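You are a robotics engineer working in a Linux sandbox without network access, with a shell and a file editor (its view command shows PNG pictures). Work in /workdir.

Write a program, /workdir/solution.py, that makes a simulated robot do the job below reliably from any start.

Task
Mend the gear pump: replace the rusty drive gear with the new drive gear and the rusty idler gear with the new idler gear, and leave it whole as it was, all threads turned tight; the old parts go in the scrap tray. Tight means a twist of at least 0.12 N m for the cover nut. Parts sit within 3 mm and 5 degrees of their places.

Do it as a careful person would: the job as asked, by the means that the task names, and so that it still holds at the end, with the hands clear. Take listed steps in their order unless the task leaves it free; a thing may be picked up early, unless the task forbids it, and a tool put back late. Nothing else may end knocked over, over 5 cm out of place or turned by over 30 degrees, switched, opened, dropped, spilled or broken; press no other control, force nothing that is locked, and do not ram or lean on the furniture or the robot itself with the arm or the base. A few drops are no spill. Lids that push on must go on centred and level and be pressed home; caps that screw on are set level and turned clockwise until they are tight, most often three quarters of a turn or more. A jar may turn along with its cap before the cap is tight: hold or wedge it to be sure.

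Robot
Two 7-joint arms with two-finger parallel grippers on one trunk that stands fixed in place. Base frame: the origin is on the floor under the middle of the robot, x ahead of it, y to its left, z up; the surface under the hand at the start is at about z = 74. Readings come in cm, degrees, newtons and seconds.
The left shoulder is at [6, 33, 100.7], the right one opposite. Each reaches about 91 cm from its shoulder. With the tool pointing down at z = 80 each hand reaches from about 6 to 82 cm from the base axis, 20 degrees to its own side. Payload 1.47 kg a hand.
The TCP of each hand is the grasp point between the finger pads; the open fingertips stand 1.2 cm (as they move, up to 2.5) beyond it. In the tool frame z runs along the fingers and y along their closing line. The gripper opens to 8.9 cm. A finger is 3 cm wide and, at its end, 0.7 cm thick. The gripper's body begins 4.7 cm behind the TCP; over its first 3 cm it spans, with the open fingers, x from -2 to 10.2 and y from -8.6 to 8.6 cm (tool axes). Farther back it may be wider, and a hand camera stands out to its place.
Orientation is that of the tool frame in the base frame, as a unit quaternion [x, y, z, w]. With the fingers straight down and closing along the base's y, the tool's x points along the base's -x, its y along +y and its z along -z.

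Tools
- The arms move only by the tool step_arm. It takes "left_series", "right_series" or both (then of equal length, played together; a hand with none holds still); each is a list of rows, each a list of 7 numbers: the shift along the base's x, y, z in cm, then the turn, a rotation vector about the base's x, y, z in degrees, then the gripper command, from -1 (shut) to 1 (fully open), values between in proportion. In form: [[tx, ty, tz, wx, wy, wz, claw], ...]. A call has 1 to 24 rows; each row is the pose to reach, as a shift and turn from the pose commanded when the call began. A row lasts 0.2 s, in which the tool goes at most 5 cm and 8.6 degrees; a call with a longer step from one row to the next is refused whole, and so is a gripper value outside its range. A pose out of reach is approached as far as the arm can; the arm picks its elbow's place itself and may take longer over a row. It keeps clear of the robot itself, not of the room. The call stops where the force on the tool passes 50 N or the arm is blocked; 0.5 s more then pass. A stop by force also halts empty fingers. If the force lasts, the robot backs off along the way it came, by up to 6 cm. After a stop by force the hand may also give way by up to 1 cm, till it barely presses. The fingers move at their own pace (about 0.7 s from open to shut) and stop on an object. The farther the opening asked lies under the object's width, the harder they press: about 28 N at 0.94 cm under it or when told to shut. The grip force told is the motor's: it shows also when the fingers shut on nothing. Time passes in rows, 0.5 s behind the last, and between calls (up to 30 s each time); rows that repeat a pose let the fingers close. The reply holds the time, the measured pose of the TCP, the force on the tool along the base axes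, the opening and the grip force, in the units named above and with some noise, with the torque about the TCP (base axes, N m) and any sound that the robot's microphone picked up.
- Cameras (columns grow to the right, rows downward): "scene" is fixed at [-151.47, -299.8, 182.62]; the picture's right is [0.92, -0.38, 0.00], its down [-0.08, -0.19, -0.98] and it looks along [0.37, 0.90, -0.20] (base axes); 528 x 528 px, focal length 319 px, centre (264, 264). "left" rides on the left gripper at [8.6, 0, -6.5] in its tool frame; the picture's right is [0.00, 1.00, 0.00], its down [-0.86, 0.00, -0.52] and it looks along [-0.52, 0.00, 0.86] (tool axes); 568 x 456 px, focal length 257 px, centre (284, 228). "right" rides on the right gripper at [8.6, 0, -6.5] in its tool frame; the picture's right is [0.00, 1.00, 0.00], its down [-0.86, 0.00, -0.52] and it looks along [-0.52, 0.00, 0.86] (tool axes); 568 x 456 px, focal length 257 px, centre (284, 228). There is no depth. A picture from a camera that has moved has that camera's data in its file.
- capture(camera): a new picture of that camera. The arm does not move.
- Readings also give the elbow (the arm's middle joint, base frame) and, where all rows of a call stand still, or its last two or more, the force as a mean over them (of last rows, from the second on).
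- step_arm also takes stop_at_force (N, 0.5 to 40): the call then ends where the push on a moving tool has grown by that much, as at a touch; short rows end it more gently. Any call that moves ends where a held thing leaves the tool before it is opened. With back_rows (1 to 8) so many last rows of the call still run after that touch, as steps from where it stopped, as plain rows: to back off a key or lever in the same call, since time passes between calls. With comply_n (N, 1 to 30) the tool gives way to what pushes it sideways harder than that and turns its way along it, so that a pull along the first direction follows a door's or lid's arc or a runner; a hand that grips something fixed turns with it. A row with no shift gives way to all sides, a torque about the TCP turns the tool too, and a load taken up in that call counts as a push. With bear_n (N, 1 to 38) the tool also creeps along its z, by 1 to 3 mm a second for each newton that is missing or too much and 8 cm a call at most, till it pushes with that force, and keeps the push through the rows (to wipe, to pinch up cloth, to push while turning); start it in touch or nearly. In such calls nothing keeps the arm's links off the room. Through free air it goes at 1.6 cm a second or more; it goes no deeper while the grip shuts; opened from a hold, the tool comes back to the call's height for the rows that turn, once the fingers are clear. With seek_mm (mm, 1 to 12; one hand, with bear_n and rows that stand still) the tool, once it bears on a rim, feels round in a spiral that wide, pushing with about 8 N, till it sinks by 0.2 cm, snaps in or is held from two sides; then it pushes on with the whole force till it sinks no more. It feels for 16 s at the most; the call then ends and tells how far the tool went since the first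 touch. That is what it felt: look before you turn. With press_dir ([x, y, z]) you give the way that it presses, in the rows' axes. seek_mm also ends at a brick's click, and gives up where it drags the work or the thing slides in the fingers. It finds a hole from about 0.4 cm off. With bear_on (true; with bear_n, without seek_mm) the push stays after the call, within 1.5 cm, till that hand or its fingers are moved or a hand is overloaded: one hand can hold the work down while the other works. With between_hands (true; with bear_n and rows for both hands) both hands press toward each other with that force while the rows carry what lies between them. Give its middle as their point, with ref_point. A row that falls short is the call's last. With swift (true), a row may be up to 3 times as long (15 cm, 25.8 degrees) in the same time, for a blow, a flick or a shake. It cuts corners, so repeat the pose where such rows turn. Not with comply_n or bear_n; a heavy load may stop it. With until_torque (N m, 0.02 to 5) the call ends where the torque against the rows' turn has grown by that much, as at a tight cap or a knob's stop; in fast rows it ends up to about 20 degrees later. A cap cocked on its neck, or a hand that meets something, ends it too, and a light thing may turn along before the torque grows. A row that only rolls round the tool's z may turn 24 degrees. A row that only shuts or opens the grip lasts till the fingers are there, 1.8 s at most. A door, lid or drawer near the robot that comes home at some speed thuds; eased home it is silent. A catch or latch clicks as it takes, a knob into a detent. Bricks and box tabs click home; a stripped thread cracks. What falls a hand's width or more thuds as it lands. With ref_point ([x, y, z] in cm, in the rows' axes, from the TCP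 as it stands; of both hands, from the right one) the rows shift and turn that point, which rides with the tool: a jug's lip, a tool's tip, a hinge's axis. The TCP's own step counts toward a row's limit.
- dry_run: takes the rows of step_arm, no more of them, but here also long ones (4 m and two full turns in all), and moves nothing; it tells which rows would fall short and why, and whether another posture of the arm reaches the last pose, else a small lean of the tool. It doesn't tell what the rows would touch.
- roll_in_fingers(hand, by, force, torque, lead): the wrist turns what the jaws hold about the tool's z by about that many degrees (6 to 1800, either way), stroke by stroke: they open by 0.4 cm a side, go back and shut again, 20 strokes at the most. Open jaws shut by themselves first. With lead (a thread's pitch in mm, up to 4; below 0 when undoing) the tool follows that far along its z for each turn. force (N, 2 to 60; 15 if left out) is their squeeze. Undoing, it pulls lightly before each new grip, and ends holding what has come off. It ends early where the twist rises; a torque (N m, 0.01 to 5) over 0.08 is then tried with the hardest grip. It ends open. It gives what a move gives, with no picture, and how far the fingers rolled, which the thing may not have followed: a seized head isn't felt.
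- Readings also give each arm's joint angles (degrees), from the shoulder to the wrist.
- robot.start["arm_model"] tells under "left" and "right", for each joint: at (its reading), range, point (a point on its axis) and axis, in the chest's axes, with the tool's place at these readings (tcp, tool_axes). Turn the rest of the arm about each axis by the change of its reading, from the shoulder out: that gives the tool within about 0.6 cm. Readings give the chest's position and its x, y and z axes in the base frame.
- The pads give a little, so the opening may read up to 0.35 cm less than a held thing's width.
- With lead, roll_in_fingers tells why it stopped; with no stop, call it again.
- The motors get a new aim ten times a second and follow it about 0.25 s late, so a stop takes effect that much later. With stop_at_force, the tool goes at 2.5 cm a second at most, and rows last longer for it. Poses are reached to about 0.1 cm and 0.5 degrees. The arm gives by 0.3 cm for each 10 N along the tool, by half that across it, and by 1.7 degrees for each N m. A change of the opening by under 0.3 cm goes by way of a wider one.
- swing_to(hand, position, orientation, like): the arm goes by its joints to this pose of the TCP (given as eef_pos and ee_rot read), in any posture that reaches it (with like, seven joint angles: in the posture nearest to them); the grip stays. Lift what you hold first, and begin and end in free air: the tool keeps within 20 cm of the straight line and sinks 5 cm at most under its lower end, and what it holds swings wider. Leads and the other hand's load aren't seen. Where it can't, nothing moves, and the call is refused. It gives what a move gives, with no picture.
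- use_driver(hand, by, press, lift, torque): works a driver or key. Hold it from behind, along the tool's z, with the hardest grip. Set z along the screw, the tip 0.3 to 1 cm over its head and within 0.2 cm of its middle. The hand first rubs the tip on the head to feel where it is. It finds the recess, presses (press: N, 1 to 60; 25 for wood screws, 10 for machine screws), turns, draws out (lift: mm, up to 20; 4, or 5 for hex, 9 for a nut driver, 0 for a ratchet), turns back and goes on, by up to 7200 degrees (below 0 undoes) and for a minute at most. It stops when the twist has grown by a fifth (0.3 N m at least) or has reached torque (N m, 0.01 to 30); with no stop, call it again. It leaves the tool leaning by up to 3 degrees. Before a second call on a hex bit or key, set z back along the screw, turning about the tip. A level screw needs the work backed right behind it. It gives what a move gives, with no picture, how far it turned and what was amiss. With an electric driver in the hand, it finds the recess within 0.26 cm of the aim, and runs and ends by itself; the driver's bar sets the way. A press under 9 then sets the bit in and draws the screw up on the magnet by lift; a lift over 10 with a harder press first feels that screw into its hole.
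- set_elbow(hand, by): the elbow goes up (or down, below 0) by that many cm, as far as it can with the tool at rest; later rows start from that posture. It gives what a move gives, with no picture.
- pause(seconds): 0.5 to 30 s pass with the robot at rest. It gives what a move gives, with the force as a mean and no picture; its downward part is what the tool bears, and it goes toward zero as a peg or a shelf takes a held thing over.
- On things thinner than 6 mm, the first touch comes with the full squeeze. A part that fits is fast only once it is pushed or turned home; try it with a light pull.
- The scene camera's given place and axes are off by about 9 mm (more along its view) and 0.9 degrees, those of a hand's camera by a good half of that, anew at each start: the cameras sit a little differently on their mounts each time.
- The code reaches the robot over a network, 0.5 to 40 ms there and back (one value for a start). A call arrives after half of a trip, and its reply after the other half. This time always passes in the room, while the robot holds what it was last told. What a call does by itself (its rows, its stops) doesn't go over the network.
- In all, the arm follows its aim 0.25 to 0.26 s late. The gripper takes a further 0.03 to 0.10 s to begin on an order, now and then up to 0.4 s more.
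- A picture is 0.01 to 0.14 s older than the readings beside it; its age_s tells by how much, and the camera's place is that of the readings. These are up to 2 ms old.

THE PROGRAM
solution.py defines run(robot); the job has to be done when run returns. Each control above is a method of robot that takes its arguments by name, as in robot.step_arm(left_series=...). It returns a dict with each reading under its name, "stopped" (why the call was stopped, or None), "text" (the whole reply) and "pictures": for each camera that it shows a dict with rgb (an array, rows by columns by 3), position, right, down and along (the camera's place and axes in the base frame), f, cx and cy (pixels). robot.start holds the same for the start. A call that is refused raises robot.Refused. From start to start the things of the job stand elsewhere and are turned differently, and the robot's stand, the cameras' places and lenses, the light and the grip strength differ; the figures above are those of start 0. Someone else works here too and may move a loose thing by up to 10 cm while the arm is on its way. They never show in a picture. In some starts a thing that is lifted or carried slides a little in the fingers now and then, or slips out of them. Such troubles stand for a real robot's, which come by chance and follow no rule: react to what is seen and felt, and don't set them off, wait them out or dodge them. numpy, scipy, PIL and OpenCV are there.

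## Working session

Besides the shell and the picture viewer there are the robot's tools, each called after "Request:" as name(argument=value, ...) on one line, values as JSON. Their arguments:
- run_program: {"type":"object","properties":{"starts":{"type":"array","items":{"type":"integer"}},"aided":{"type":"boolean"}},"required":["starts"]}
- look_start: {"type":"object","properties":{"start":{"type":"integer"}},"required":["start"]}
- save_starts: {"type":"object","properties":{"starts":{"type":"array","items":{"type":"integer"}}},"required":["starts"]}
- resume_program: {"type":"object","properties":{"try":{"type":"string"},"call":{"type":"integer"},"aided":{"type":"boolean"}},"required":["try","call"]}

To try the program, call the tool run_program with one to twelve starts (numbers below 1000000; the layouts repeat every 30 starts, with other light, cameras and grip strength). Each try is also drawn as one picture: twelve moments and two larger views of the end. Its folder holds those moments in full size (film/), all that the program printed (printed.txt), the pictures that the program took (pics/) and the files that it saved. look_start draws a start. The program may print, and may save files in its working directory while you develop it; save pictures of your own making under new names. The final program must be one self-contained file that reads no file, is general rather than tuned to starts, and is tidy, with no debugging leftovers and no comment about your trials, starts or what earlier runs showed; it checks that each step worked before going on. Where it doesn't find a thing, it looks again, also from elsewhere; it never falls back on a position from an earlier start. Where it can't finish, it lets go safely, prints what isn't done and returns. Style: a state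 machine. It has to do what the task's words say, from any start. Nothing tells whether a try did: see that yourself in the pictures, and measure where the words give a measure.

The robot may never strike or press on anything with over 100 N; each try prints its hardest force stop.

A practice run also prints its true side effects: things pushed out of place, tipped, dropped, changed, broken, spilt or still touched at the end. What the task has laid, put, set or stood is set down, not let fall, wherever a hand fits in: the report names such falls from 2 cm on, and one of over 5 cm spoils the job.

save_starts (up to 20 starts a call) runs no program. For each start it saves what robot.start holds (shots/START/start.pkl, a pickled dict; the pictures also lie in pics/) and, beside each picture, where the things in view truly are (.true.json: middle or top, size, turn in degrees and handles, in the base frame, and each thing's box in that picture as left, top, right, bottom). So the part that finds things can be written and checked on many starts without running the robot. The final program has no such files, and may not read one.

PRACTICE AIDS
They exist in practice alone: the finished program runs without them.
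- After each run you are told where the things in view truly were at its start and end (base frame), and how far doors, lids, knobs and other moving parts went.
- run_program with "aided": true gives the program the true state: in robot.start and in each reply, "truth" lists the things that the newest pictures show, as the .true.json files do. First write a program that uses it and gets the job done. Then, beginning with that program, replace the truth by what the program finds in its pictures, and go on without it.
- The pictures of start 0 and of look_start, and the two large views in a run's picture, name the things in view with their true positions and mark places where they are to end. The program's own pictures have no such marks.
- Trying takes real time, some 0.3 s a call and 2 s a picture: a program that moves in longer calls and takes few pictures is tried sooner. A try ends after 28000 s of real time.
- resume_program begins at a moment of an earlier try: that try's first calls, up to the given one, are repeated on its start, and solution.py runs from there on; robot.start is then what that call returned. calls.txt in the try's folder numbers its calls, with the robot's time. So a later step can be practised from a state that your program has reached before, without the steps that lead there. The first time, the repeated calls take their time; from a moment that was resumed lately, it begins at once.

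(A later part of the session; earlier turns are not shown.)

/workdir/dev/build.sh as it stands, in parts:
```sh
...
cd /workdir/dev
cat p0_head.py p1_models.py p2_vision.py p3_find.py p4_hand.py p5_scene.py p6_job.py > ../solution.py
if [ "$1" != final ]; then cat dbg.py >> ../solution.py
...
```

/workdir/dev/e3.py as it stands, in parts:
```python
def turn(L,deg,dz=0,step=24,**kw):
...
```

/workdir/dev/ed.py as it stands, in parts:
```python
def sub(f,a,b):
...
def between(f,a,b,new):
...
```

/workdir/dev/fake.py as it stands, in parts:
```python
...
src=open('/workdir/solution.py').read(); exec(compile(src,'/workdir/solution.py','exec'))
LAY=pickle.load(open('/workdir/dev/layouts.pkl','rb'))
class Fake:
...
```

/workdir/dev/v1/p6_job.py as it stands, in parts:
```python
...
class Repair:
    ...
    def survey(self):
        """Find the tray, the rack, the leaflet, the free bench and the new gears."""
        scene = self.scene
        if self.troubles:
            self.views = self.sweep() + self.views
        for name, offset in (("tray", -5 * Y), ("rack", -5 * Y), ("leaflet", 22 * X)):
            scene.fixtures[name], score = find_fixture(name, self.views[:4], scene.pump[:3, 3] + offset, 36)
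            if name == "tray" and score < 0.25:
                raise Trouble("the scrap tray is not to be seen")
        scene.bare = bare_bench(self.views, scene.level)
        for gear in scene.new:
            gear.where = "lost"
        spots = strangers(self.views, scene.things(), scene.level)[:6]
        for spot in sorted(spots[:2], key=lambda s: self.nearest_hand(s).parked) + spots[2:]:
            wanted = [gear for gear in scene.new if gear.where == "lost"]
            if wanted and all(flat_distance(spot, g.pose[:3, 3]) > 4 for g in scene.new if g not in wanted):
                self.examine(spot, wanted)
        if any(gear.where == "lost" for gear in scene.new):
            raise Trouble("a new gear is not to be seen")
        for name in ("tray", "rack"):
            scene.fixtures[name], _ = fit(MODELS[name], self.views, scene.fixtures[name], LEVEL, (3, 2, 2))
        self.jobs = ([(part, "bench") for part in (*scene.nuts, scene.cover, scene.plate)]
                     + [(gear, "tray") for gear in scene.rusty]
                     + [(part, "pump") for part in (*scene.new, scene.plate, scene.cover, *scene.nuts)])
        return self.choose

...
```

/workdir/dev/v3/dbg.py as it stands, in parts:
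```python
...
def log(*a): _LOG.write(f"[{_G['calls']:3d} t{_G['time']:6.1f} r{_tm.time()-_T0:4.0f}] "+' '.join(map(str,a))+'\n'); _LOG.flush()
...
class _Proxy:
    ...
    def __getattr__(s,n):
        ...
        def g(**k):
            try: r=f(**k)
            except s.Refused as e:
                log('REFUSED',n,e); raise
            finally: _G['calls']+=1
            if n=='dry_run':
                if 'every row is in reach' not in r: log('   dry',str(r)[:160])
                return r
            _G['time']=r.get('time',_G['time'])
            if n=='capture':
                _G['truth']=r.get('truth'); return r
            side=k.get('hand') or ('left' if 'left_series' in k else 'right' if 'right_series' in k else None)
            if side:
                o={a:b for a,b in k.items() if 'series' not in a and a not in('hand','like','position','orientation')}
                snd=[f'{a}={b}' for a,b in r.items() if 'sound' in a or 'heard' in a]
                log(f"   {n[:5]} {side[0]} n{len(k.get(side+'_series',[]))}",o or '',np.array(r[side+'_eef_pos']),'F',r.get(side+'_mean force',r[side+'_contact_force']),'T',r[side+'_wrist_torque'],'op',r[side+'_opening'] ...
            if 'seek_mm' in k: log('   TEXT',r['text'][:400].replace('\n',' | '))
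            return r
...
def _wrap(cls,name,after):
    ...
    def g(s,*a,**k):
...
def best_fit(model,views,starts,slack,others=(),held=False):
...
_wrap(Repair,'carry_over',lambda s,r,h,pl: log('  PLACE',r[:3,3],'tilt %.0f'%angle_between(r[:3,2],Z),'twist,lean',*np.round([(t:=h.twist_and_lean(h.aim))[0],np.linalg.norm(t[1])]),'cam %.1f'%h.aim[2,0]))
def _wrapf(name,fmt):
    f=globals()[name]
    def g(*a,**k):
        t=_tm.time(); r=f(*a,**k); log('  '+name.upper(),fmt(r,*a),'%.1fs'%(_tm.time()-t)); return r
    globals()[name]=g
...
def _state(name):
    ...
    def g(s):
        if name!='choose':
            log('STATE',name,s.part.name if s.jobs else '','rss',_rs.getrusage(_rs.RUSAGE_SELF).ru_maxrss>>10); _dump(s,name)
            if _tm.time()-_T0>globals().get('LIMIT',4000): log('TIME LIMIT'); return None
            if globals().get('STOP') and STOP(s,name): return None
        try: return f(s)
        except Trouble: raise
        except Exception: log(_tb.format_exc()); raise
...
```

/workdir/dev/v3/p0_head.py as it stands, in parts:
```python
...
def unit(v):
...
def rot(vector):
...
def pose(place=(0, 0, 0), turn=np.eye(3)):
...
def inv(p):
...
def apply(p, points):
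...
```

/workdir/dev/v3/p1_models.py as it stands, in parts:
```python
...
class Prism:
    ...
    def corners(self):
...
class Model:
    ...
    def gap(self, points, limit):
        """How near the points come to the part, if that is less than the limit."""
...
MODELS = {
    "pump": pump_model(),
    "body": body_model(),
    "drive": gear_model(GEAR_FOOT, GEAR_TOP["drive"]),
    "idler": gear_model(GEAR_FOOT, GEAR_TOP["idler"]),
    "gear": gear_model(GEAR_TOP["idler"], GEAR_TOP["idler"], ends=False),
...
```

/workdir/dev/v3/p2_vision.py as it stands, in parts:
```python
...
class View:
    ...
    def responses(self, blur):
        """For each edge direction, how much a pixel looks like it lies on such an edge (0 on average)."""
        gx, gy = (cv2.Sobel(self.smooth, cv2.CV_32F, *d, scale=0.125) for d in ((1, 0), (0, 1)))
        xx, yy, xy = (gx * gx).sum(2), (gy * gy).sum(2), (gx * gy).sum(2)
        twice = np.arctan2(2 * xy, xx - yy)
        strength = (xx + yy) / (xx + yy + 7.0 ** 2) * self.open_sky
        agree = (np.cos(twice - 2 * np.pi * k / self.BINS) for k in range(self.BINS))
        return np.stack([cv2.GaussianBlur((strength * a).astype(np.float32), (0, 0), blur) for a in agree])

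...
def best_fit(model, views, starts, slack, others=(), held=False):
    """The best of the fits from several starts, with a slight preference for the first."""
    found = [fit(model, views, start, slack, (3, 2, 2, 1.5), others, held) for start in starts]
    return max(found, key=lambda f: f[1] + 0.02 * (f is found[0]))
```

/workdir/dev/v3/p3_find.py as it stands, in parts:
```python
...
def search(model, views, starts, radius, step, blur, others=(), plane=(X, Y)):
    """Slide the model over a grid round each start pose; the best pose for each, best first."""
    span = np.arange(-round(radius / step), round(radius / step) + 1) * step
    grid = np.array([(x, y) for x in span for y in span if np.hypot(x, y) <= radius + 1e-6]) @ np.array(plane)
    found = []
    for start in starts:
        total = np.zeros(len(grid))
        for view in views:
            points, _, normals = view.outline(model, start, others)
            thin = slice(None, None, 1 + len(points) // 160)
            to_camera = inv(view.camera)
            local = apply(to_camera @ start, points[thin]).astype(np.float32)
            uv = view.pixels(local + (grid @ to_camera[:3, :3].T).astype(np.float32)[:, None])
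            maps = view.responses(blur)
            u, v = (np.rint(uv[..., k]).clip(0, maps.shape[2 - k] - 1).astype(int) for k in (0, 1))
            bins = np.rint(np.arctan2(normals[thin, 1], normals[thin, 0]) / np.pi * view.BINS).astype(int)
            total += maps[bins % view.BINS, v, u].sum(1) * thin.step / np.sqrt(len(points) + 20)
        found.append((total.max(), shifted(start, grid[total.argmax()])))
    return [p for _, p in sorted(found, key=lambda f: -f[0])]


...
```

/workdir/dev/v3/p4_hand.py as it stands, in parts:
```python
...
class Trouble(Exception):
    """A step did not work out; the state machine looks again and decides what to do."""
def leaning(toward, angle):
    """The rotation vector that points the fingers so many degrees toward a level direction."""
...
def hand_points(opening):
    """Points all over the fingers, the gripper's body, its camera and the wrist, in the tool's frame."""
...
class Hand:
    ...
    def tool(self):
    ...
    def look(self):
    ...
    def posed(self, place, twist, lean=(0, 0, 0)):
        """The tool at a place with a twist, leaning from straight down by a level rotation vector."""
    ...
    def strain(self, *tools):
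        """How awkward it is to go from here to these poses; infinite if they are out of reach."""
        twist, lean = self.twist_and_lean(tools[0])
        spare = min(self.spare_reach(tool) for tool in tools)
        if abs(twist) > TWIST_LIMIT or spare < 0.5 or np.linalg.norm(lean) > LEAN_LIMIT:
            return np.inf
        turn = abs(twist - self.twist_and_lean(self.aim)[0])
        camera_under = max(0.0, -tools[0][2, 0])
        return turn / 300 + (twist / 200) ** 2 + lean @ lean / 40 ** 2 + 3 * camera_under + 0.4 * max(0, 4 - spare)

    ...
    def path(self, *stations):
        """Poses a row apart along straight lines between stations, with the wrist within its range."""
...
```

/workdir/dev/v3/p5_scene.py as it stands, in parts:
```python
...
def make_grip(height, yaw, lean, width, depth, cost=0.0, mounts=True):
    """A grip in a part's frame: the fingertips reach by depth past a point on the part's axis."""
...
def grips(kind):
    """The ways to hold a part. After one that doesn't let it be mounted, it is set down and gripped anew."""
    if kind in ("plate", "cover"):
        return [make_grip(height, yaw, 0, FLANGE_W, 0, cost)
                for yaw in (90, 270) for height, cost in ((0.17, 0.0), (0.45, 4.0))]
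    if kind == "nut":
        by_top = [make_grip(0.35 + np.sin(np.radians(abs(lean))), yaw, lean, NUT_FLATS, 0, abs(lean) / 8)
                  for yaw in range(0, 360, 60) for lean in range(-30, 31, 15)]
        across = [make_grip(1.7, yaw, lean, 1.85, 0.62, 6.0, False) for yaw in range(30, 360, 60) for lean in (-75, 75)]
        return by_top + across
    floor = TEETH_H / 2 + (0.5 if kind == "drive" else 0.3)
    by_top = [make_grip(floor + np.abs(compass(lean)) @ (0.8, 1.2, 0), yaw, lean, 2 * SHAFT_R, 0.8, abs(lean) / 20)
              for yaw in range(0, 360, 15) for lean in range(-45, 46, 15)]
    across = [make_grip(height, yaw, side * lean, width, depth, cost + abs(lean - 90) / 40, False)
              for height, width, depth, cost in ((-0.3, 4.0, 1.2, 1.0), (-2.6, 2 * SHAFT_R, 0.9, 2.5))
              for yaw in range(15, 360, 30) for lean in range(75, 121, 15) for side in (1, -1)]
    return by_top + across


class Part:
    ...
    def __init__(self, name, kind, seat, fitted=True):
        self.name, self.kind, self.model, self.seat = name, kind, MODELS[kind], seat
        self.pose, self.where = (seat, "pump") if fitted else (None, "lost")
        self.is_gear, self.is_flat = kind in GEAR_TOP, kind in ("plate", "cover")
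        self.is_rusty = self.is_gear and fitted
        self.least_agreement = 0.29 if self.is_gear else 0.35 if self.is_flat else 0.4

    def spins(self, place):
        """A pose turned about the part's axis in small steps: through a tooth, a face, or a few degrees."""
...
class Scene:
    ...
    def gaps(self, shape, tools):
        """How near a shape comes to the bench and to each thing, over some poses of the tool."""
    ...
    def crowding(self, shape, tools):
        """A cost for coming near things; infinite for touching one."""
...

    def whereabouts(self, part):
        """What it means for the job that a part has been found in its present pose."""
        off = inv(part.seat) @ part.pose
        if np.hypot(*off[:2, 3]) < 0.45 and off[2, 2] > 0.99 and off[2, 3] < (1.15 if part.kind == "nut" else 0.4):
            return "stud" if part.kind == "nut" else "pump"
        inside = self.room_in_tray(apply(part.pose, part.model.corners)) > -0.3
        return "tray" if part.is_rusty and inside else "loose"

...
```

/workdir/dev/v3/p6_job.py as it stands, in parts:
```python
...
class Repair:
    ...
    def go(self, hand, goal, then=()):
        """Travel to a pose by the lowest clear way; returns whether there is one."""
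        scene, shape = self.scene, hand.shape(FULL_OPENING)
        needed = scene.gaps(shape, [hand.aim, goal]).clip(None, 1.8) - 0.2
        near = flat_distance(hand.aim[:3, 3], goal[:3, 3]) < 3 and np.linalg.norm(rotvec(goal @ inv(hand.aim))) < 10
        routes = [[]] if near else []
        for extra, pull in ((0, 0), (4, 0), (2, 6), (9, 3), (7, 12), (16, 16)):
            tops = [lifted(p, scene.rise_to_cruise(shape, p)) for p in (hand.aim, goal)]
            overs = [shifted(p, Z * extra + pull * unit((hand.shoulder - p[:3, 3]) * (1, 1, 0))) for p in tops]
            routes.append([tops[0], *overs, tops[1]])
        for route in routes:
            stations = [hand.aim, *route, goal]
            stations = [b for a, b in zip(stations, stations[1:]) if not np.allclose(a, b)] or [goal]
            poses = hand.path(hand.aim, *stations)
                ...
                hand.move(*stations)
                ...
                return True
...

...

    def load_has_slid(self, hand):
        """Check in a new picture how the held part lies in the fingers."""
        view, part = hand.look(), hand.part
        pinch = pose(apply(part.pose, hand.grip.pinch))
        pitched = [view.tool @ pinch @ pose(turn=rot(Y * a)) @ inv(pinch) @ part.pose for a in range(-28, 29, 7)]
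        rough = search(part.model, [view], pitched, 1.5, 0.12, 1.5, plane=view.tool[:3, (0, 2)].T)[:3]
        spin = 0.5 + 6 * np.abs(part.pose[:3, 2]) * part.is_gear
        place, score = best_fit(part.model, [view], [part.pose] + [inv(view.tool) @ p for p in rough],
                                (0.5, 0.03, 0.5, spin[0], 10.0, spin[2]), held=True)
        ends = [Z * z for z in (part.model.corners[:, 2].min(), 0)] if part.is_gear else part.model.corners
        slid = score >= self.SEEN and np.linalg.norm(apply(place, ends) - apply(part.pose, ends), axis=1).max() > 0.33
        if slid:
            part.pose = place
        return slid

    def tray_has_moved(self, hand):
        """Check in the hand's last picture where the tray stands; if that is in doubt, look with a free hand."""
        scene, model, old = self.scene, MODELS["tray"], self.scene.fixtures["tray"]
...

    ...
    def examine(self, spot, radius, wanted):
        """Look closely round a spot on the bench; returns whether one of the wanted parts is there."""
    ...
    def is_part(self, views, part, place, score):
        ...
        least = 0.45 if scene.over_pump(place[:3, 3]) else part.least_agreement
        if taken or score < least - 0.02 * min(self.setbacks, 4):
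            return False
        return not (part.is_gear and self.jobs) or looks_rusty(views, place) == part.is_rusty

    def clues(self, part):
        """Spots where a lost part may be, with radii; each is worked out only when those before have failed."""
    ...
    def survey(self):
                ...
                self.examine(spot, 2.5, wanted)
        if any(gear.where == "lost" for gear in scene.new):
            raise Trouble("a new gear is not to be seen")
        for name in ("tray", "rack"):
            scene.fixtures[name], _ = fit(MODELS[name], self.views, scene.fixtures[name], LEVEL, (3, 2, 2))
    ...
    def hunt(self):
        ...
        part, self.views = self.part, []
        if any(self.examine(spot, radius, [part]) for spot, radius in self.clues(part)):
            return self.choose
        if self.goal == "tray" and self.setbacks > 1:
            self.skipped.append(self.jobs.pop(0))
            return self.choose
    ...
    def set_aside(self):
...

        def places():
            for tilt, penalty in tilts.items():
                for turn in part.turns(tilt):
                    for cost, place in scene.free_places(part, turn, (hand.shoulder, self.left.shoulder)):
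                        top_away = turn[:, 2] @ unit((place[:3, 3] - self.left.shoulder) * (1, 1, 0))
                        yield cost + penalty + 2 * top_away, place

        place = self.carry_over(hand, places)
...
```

View /workdir/v/a.png

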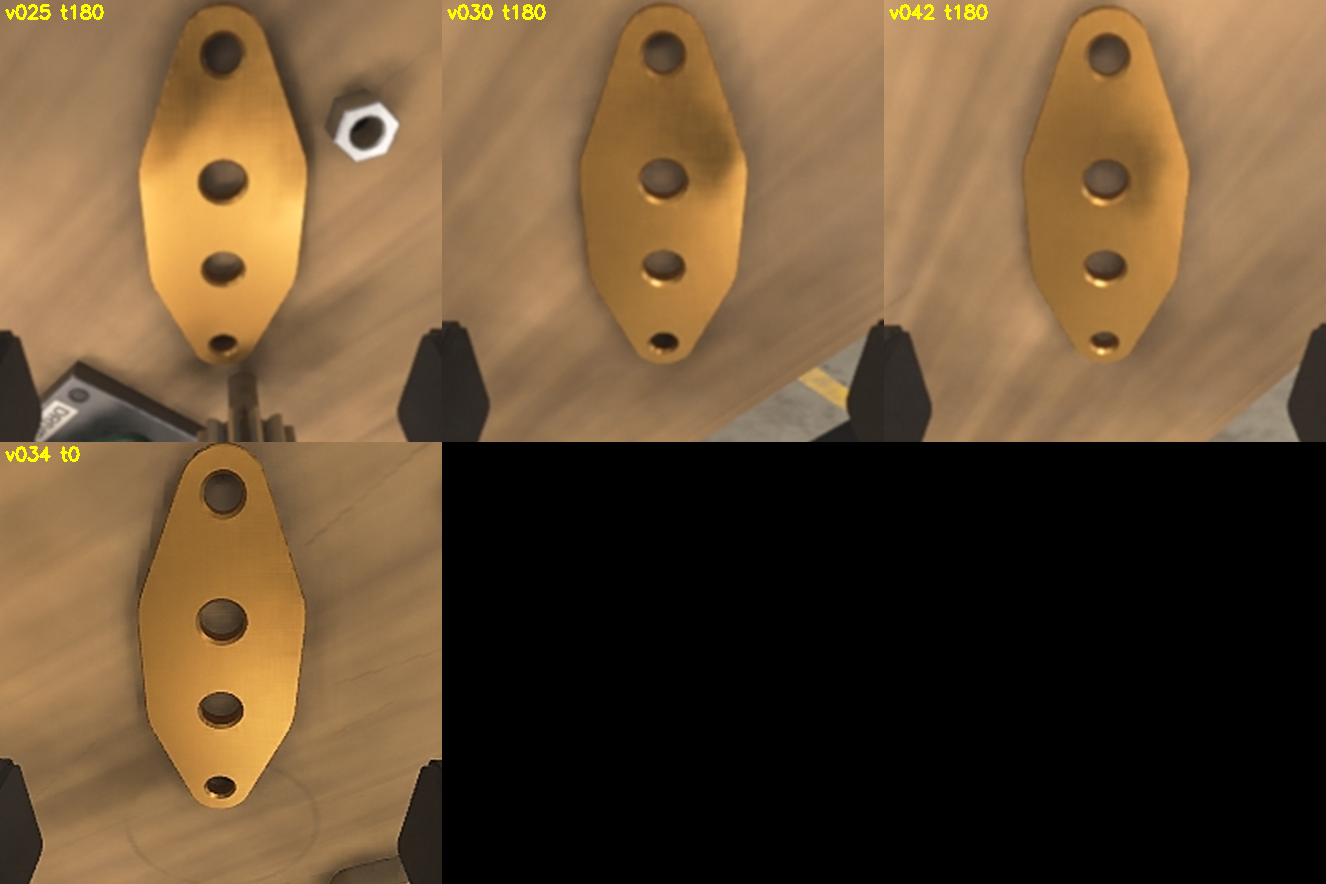

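```bash
cd /workdir/dev; cat > /tmp/e.py <<'E'
import sys; sys.path.insert(0,'/workdir/dev')
from ed import *
between('p6_job.py','    def load_has_slid','    def tray_has_moved','''    def load_has_slid(self, hand):
        """Check in a new picture whether the held part has slid down or tilted between the pads."""
        view, part = hand.look(), hand.part
        pinch, closing = pose(apply(part.pose, hand.grip.pinch)), view.tool[:3, 1]
        level = unit(np.cross(closing, Z))
        pitched = [view.tool @ pinch @ pose(turn=rot(Y * a)) @ inv(pinch) @ part.pose for a in range(-28, 29, 7)]
        rough = search(part.model, [view], pitched, 1.5, 0.12, 1.5, plane=(np.cross(closing, level), 0.1 * level))
        spin = 0.5 + 6 * np.abs(part.pose[:3, 2]) * part.is_gear
        starts = [part.pose] + [inv(view.tool) @ p for p in rough[:3]]
        place, score = best_fit(part.model, [view], starts, (0.1, 0.05, 0.1, spin[0], 3.0, spin[2]), held=True)
        ends = [Z * z for z in (part.model.corners[:, 2].min(), 0)] if part.is_gear else part.model.corners
        slid = score >= self.SEEN and np.linalg.norm(apply(place, ends) - apply(part.pose, ends), axis=1).max() > 0.33
        if slid:
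            part.pose = place
        return slid

''')
sub('p2_vision.py','f[1] + 0.02 * (f is found[0])','f[1] + (0.05 if held else 0.02) * (f is found[0])')
sub('p2_vision.py','return np.stack([cv2.GaussianBlur((strength * a).astype(np.float32), (0, 0), blur) for a in agree])',
 'return np.array([cv2.GaussianBlur((strength * a).astype(np.float32), (0, 0), blur) for a in agree], np.float16)')
sub('p3_find.py','maps[bins % view.BINS, v, u].sum(1) *','maps[bins % view.BINS, v, u].sum(1, np.float32) *')
sub('p6_job.py','((0, 0), (4, 0), (2, 6), (9, 3), (7, 12), (16, 16))','((0, 0), (0, 6), (4, 0), (2, 12), (9, 3), (7, 12), (16, 16))')
sub('p4_hand.py','''        return turn / 300 + (twist / 200) ** 2 + lean @ lean / 40 ** 2 + 3 * camera_under + 0.4 * max(0, 4 - spare)''',
'''        stretched_or_folded = max(0.0, 4 - spare, spare - 34)
        return turn / 300 + (twist / 200) ** 2 + lean @ lean / 40 ** 2 + 3 * camera_under + 0.4 * stretched_or_folded''')
sub('p6_job.py','''                        top_away = turn[:, 2] @ unit((place[:3, 3] - self.left.shoulder) * (1, 1, 0))
                        yield cost + penalty + 2 * top_away, place
''','''                        next_grip = self.left.posed(place[:3, 3], 0, leaning(-turn[:, 2], max(0, tilt - 45)))
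                        yield cost + penalty + min(self.left.strain(next_grip), 9), place
''')
sub('p6_job.py','''        if taken or score < least - 0.02 * min(self.setbacks, 4):
            return False
''','''        if taken or score < least - 0.03 * min(part.missed, 2) or not (part.is_flat or scene.could_rest(part, place)):
            return False
''')
sub('p6_job.py','''        if any(self.examine(spot, radius, [part]) for spot, radius in self.clues(part)):
            return self.choose
        if self.goal == "tray" and self.setbacks > 1:''','''        if any(self.examine(spot, radius, [part]) for spot, radius in self.clues(part)):
            return self.choose
        part.missed += 1
        if self.goal == "tray" and part.missed > 1:''')
sub('p6_job.py','''        if any(gear.where == "lost" for gear in scene.new):
            raise Trouble("a new gear is not to be seen")
''','''        for gear in scene.new:
            gear.missed += gear.where == "lost"
        if any(gear.where == "lost" for gear in scene.new):
            raise Trouble("a new gear is not to be seen")
''')
sub('p5_scene.py','''if self.is_flat else 0.4
''','''if self.is_flat else 0.4
        self.missed = 0
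''')
sub('p5_scene.py','''    def whereabouts(self, part):''','''    def could_rest(self, part, place):
        """Whether a small part at this pose would lie on something, and not inside a fixture."""
        inside = any(MODELS[name].gap(apply(inv(where), [place[:3, 3]]), 1.0) < -MODELS[name].margin
                     for name, where in self.fixtures.items())
        return self.gaps(part.model.corners, [place]).min() < 0.6 and not inside

    def whereabouts(self, part):''')
sub('dbg.py','''            try: r=f(**k)
''','''            if n=='step_arm' and len(k)==1 and globals().get('SLIP'):
                (key,rows),=k.items(); H=getattr(_G['job'],key[:-7])
                if H.part and _G.get('fresh') and len(rows)>2 and _G.get('state') in('set_aside','scrap','mount'):
                    _G['fresh']=False; rng=_G.setdefault('rng',np.random.default_rng(int(abs(s.start['left_eef_pos'][0])*100)+globals().get('SEED',0)))
                    if rng.random()<SLIP.get(H.part.kind,0) and _G.get('nslip',{}).get(id(H.part),0)<2:
                        _G.setdefault('nslip',{}); _G['nslip'][id(H.part)]=_G['nslip'].get(id(H.part),0)+1
                        at=min(int(rng.integers(0,len(rows))),21); rows=(rows+rows[-1:]*2)[:at+3]
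                        rows=[r[:6]+[-1 if i<at else 2*(H.grip.width+1.0)/8.9-1] for i,r in enumerate(rows)]
                        log('INJECT',H.part.name,'row',at,'of',len(k[key])); f(**{key:rows}); _G['calls']+=2
                        r=f(**{key:[[0,0,0,0,0,0,-1]]*2}); r['stopped']='injected'; _G['time']=r['time']; return r
            try: r=f(**k)
''')
sub('dbg.py','''def _wrapf(name,fmt):''','''_wrap(Hand,'take',lambda *a: _G.update(fresh=True))
def _wrapf(name,fmt):''')
sub('dbg.py','''        if name!='choose':
''','''        _G['state']=name
        if name!='choose':
''')
E
python3 /tmp/e.py && cat > xs.py <<'E'
SLIP={'nut':0.3,'plate':0.3,'cover':0.3,'drive':0.35,'idler':0.35}; SEED=1; LIMIT=3400
E
./build.sh dev; python3 fake.py 19 2 23 7; grep -h -E "PLACE|GRIP" /tmp/fk/log19_None.txt | tail -14; sed -n 1,12p ed.py
```

```text
built
== layout 19 None
t684.9 The pump is mended.
   robot time 685 calls 454 pics 61 cpu 8
== layout 2 None
t772.1 The pump is mended.
   robot time 772 calls 539 pics 76 cpu 10
== layout 23 None
t803.6 The pump is mended.
   robot time 804 calls 569 pics 81 cpu 11
== layout 7 None
t632.9 The pump is mended.
   robot time 633 calls 406 pics 51 cpu 7
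[274 t 400.5 r   7]   GRIP left width 4.0 mounts False lean in part 90 twist,lean -75.0 0.0 gaps 0.75
[284 t 409.0 r   7]   PLACE [45.5 -5.5 76. ] tilt 90 twist,lean -16.0 0.0 cam 0.0
[302 t 428.9 r   8]   GRIP left width 1.4 mounts True lean in part 45 twist,lean -17.0 45.0 gaps 0.39
[314 t 441.9 r   8]   PLACE [56.   1.7 79.5] tilt 0 twist,lean -117.0 45.0 cam -0.7
[322 t 456.1 r   8]   GRIP left width 5.6 mounts True lean in part 0 twist,lean 7.0 0.0 gaps 0.5
[332 t 465.8 r   8]   PLACE [56.   3.5 80.5] tilt 0 twist,lean 121.0 0.0 cam 0.0
[340 t 476.2 r   8]   GRIP left width 5.6 mounts True lean in part 0 twist,lean 100.0 0.0 gaps 0.5
[350 t 484.9 r   8]   PLACE [56.   3.5 81.3] tilt 0 twist,lean 121.0 0.0 cam 0.0
[358 t 495.3 r   8]   GRIP left width 1.7 mounts True lean in part 0 twist,lean 48.0 0.0 gaps 0.4
[368 t 504.4 r   8]   PLACE [56.   9.3 82.9] tilt 0 twist,lean -35.0 0.0 cam 0.0
[375 t 512.1 r   8]   GRIP left width 1.7 mounts True lean in part 0 twist,lean 145.0 0.0 gaps 0.75
[406 t 589.8 r   8]   GRIP left width 1.7 mounts True lean in part 0 twist,lean 73.0 0.0 gaps 0.4
[416 t 598.7 r   8]   PLACE [56.  -2.3 82.9] tilt 0 twist,lean 65.0 0.0 cam 0.0
[423 t 605.4 r   8]   GRIP left width 1.7 mounts True lean in part 0 twist,lean 125.0 0.0 gaps 0.75
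def sub(f,a,b):
    s=open(f).read(); assert s.count(a)==1,(f,a,s.count(a)); open(f,'w').write(s.replace(a,b))
def between(f,a,b,new):
    s=open(f).read(); assert s.count(a)==1,(f,a,s.count(a)); i=s.index(a); j=s.index(b,i+len(a)) if b else len(s); open(f,'w').write(s[:i]+new+s[j:])
```

```bash
cd /tmp/fk; for n in 2 23 19; do echo == $n; grep -E "PLACE|GRIP|STATE|PRINT" log${n}_None.txt | sed -n '/STATE pick_up new idler/,/STATE pick_up wear/p' | grep -v STATE | cut -c1-150; done
```

```text
== 2
[219 t 353.7 r  14]   GRIP left width 1.4 mounts False lean in part 120 twist,lean 22.0 5.0 gaps 0.21
[229 t 364.4 r  14]   PLACE [51.5 23.  76. ] tilt 90 twist,lean 98.0 30.0 cam -0.5
[247 t 382.9 r  14]   GRIP left width 4.0 mounts False lean in part 90 twist,lean -78.0 0.0 gaps 0.75
[257 t 390.6 r  15]   PLACE [51.5 23.  76. ] tilt 90 twist,lean -78.0 0.0 cam 0.0
[275 t 409.9 r  15]   GRIP left width 4.0 mounts False lean in part 90 twist,lean 102.0 0.0 gaps 0.75
[285 t 418.2 r  15]   PLACE [51.5 23.  76. ] tilt 90 twist,lean 72.0 0.0 cam -0.0
[303 t 438.5 r  16]   GRIP left width 4.0 mounts False lean in part 90 twist,lean 72.0 0.0 gaps 0.75
[313 t 446.2 r  16]   PLACE [51.5 23.  76. ] tilt 90 twist,lean 72.0 0.0 cam 0.0
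[331 t 465.1 r  16]   GRIP left width 4.0 mounts False lean in part 90 twist,lean 72.0 0.0 gaps 0.75
[341 t 472.8 r  17]   PLACE [51.5 23.  76. ] tilt 90 twist,lean 72.0 0.0 cam 0.0
[359 t 491.9 r  17]   GRIP left width 4.0 mounts False lean in part 75 twist,lean 72.0 15.0 gaps 0.75
[369 t 501.4 r  17]   PLACE [51.5 23.  76. ] tilt 90 twist,lean -48.0 15.0 cam 0.3
[387 t 519.9 r  18]   GRIP left width 1.4 mounts True lean in part 45 twist,lean -51.0 45.0 gaps 0.39
[399 t 531.7 r  18]   PLACE [46.   6.7 79.5] tilt 0 twist,lean -56.0 45.0 cam -0.7
== 23
[219 t 351.9 r  24]   GRIP right width 4.0 mounts False lean in part 105 twist,lean 55.0 20.0 gaps 0.75
[229 t 361.2 r  24]   PLACE [41.  -2.5 76. ] tilt 90 twist,lean 48.0 15.0 cam -0.3
[249 t 386.0 r  25]   GRIP left width 4.0 mounts False lean in part 90 twist,lean -45.0 0.0 gaps 0.75
[259 t 395.3 r  25]   PLACE [54.5 23.  76. ] tilt 90 twist,lean -79.0 0.0 cam 0.0
[277 t 412.8 r  26]   GRIP left width 4.0 mounts False lean in part 90 twist,lean 101.0 0.0 gaps 0.75
[287 t 421.1 r  26]   PLACE [53. 23. 76.] tilt 90 twist,lean 72.0 0.0 cam -0.0
[305 t 440.4 r  26]   GRIP left width 4.0 mounts False lean in part 90 twist,lean 72.0 0.0 gaps 0.75
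[315 t 448.1 r  27]   PLACE [53. 23. 76.] tilt 90 twist,lean 72.0 0.0 cam -0.0
[333 t 467.6 r  27]   GRIP left width 4.0 mounts False lean in part 90 twist,lean 72.0 0.0 gaps 0.75
[343 t 475.9 r  27]   PLACE [54.5 23.  76. ] tilt 90 twist,lean 101.0 0.0 cam 0.0
[361 t 495.4 r  28]   GRIP left width 4.0 mounts False lean in part 75 twist,lean 102.0 15.0 gaps 0.75
[371 t 503.7 r  28]   PLACE [53. 23. 76.] tilt 90 twist,lean 72.0 15.0 cam 0.3
[389 t 522.6 r  28]   GRIP left width 4.0 mounts False lean in part 90 twist,lean 72.0 0.0 gaps 0.75
[399 t 532.3 r  29]   PLACE [65. 14. 76.] tilt 90 twist,lean -72.0 0.0 cam -0.0
[417 t 552.2 r  29]   GRIP left width 1.4 mounts True lean in part 30 twist,lean -76.0 60.0 gaps 0.38
[429 t 564.2 r  29]   PLACE [51.   6.7 79.5] tilt 0 twist,lean -29.0 30.0 cam -0.5
== 19
[218 t 345.9 r   6]   GRIP left width 4.0 mounts False lean in part 120 twist,lean 65.0 5.0 gaps 0.75
[228 t 354.8 r   6]   PLACE [45.5 -5.5 76. ] tilt 90 twist,lean 105.0 30.0 cam 0.5
[246 t 373.7 r   6]   GRIP left width 4.0 mounts False lean in part 90 twist,lean -75.0 0.0 gaps 0.75
[256 t 381.4 r   7]   PLACE [45.5 -5.5 76. ] tilt 90 twist,lean -75.0 0.0 cam 0.0
[274 t 400.5 r   7]   GRIP left width 4.0 mounts False lean in part 90 twist,lean -75.0 0.0 gaps 0.75
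[284 t 409.0 r   7]   PLACE [45.5 -5.5 76. ] tilt 90 twist,lean -16.0 0.0 cam 0.0
[302 t 428.9 r   8]   GRIP left width 1.4 mounts True lean in part 45 twist,lean -17.0 45.0 gaps 0.39
[314 t 441.9 r   8]   PLACE [56.   1.7 79.5] tilt 0 twist,lean -117.0 45.0 cam -0.7
```

```bash
cd /workdir/dev; cat > /tmp/e.py <<'E'
import sys; sys.path.insert(0,'/workdir/dev')
from ed import *
sub('p6_job.py','''                        next_grip = self.left.posed(place[:3, 3], 0, leaning(-turn[:, 2], max(0, tilt - 45)))
                        yield cost + penalty + min(self.left.strain(next_grip), 9), place
''','''                        yield cost + penalty + (next_grip(place) if tilt == 90 else 0), place
''')
sub('p6_job.py','''        def places():
            for tilt, penalty in tilts.items():''','''        def next_grip(place):
            tools = sorted((place @ g.tool for g in grips(part.kind) if g.mounts), key=lambda tool: tool[2, 2])[:2]
            return min(9, *(self.left.strain(t) + scene.crowding(hand_points(2.9), [t]) for t in tools))

        def places():
            for tilt, penalty in tilts.items():''')
sub('p5_scene.py','cost + abs(lean - 90) / 40, False)','cost + 4 * (lean > 60), False)')
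sub('p5_scene.py','for lean in range(75, 121, 15)','for lean in range(60, 121, 15)')
E
python3 /tmp/e.py; ./build.sh dev; (python3 fake.py 19 2 23 7 1 & python3 fake.py 15 22 18 10 28; wait) | grep "robot time"; cd /tmp/fk; for n in 2 23 19 7 1 15 22 18; do echo == $n; grep -E "PLACE|GRIP|STATE|PRINT" log${n}_None.txt | sed -n '/STATE pick_up new idler/,/STATE pick_up wear/p' | grep -v STATE | cut -c1-150; done
```

```text
built
   robot time 627 calls 398 pics 51 cpu 8
   robot time 638 calls 399 pics 51 cpu 9
   robot time 642 calls 407 pics 51 cpu 8
   robot time 632 calls 399 pics 51 cpu 8
   robot time 628 calls 397 pics 51 cpu 7
   robot time 637 calls 402 pics 51 cpu 8
   robot time 641 calls 403 pics 51 cpu 8
   robot time 637 calls 399 pics 51 cpu 10
   robot time 609 calls 374 pics 46 cpu 9
   robot time 610 calls 373 pics 46 cpu 8
== 2
[219 t 354.3 r  15]   GRIP left width 1.4 mounts False lean in part 120 twist,lean 22.0 5.0 gaps 0.21
[229 t 364.4 r  16]   PLACE [38. 23. 76.] tilt 90 twist,lean -97.0 30.0 cam -0.5
[247 t 385.3 r  16]   GRIP left width 1.4 mounts True lean in part 45 twist,lean -109.0 45.0 gaps 0.39
[259 t 397.5 r  16]   PLACE [46.   6.7 79.5] tilt 0 twist,lean -56.0 45.0 cam -0.7
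== 23
[225 t 354.1 r  23]   GRIP right width 4.0 mounts False lean in part 120 twist,lean 55.0 5.0 gaps 0.75
[235 t 364.2 r  24]   PLACE [32.  -2.5 76. ] tilt 90 twist,lean -49.0 30.0 cam -0.5
[255 t 390.8 r  24]   GRIP left width 1.4 mounts True lean in part 30 twist,lean 58.0 60.0 gaps 0.38
[267 t 403.6 r  24]   PLACE [51.   6.7 79.5] tilt 0 twist,lean -59.0 30.0 cam -0.5
== 19
[218 t 345.1 r   6]   GRIP left width 4.0 mounts False lean in part 120 twist,lean 65.0 5.0 gaps 0.75
[228 t 354.8 r   7]   PLACE [65.  18.5 76. ] tilt 90 twist,lean 105.0 30.0 cam 0.5
[246 t 374.1 r   7]   GRIP left width 1.4 mounts True lean in part 45 twist,lean -80.0 45.0 gaps 0.39
[258 t 386.7 r   7]   PLACE [56.   1.7 79.5] tilt 0 twist,lean -117.0 45.0 cam -0.7
== 7
[219 t 348.1 r  31]   GRIP left width 4.0 mounts False lean in part 60 twist,lean 56.0 30.0 gaps 0.59
[229 t 357.6 r  31]   PLACE [56.  15.5 76. ] tilt 90 twist,lean 50.0 30.0 cam 0.5
[247 t 377.7 r  32]   GRIP left width 1.4 mounts True lean in part 45 twist,lean 53.0 45.0 gaps 0.39
[259 t 390.1 r  32]   PLACE [56.  -3.3 79.5] tilt 0 twist,lean 125.0 45.0 cam -0.7
== 1
[217 t 343.9 r  38]   GRIP left width 1.4 mounts False lean in part 120 twist,lean -58.0 2.0 gaps 0.21
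[227 t 354.0 r  39]   PLACE [45.5  9.5 76. ] tilt 90 twist,lean 87.0 30.0 cam -0.5
[245 t 374.5 r  39]   GRIP left width 1.4 mounts True lean in part 45 twist,lean 96.0 45.0 gaps 0.39
[257 t 388.3 r  39]   PLACE [61.  16.7 79.5] tilt 0 twist,lean -72.0 45.0 cam -0.7
== 15
[220 t 348.8 r   7]   GRIP right width 1.4 mounts False lean in part 120 twist,lean 22.0 26.0 gaps 0.2
[230 t 358.1 r   7]   PLACE [45.5 -1.  76. ] tilt 90 twist,lean 85.0 30.0 cam 0.5
[250 t 384.7 r   8]   GRIP left width 1.4 mounts True lean in part 45 twist,lean -21.0 45.0 gaps 0.39
[262 t 396.7 r   8]   PLACE [56.   6.7 79.5] tilt 0 twist,lean -61.0 45.0 cam -0.7
== 22
[221 t 352.8 r  15]   GRIP right width 4.0 mounts False lean in part 120 twist,lean -18.0 6.0 gaps 0.75
[231 t 362.9 r  15]   PLACE [ 39.5 -10.   76. ] tilt 90 twist,lean 87.0 30.0 cam 0.5
[251 t 386.3 r  16]   GRIP left width 1.4 mounts True lean in part 45 twist,lean -9.0 45.0 gaps 0.39
[263 t 400.1 r  16]   PLACE [51.  -3.3 79.5] tilt 0 twist,lean 128.0 45.0 cam -0.7
== 18
[219 t 353.7 r  25]   GRIP left width 4.0 mounts False lean in part 60 twist,lean 41.0 30.0 gaps 0.59
[229 t 364.6 r  26]   PLACE [57.5 23.  76. ] tilt 90 twist,lean -49.0 30.0 cam 0.5
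[247 t 384.7 r  26]   GRIP left width 1.4 mounts True lean in part 45 twist,lean -52.0 45.0 gaps 0.39
[259 t 396.5 r  26]   PLACE [51.   6.7 79.5] tilt 0 twist,lean -59.0 45.0 cam -0.7
```

```bash
cd /workdir/dev; cat > /tmp/e.py <<'E'
import sys; sys.path.insert(0,'/workdir/dev')
from ed import *
sub('p5_scene.py','''    across = [make_grip(height, yaw, side * lean, width, depth, cost + 4 * (lean > 60), False)''','''    across = [make_grip(height, yaw, lean, width, depth, cost + 4 * (lean != 60), False)''')
sub('p5_scene.py','for lean in range(60, 121, 15) for side in (1, -1)]','for lean in (60, 75, 90, 105, 120, -75, -90, -105, -120)]')
E
python3 /tmp/e.py; ./build.sh dev; (python3 fake.py 7 & python3 fake.py 18; wait) | grep "robot time"; cd /tmp/fk; for n in 7 18; do echo == $n; grep -E "PLACE|GRIP|STATE|PRINT" log${n}_None.txt | sed -n '/STATE pick_up new idler/,/STATE pick_up wear/p' | grep -v STATE | cut -c1-150; done; cd /workdir/dev; ./build.sh dev - xs.py; rm -rf ../runs/00[3-7]_* ../runs/01[0-5]_*
```

```text
built
   robot time 646 calls 403 pics 51 cpu 10
   robot time 631 calls 406 pics 51 cpu 10
== 7
[226 t 348.1 r   8]   GRIP left width 1.4 mounts False lean in part 90 twist,lean 54.0 30.0 gaps 0.1
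[236 t 357.6 r   9]   PLACE [56.  15.5 76. ] tilt 90 twist,lean 47.0 0.0 cam -0.0
[254 t 376.9 r   9]   GRIP left width 1.4 mounts True lean in part 45 twist,lean 53.0 45.0 gaps 0.39
[266 t 389.3 r   9]   PLACE [56.  -3.3 79.5] tilt 0 twist,lean 125.0 45.0 cam -0.7
== 18
[221 t 357.0 r   8]   GRIP right width 4.0 mounts False lean in part 90 twist,lean -14.0 0.0 gaps 0.75
[231 t 366.1 r   8]   PLACE [39.5 -2.5 76. ] tilt 90 twist,lean -12.0 0.0 cam -0.0
[251 t 392.3 r   9]   GRIP left width 1.4 mounts True lean in part 45 twist,lean 81.0 45.0 gaps 0.25
[263 t 405.7 r   9]   PLACE [51.   6.7 79.5] tilt 0 twist,lean -59.0 45.0 cam -0.7
built
```

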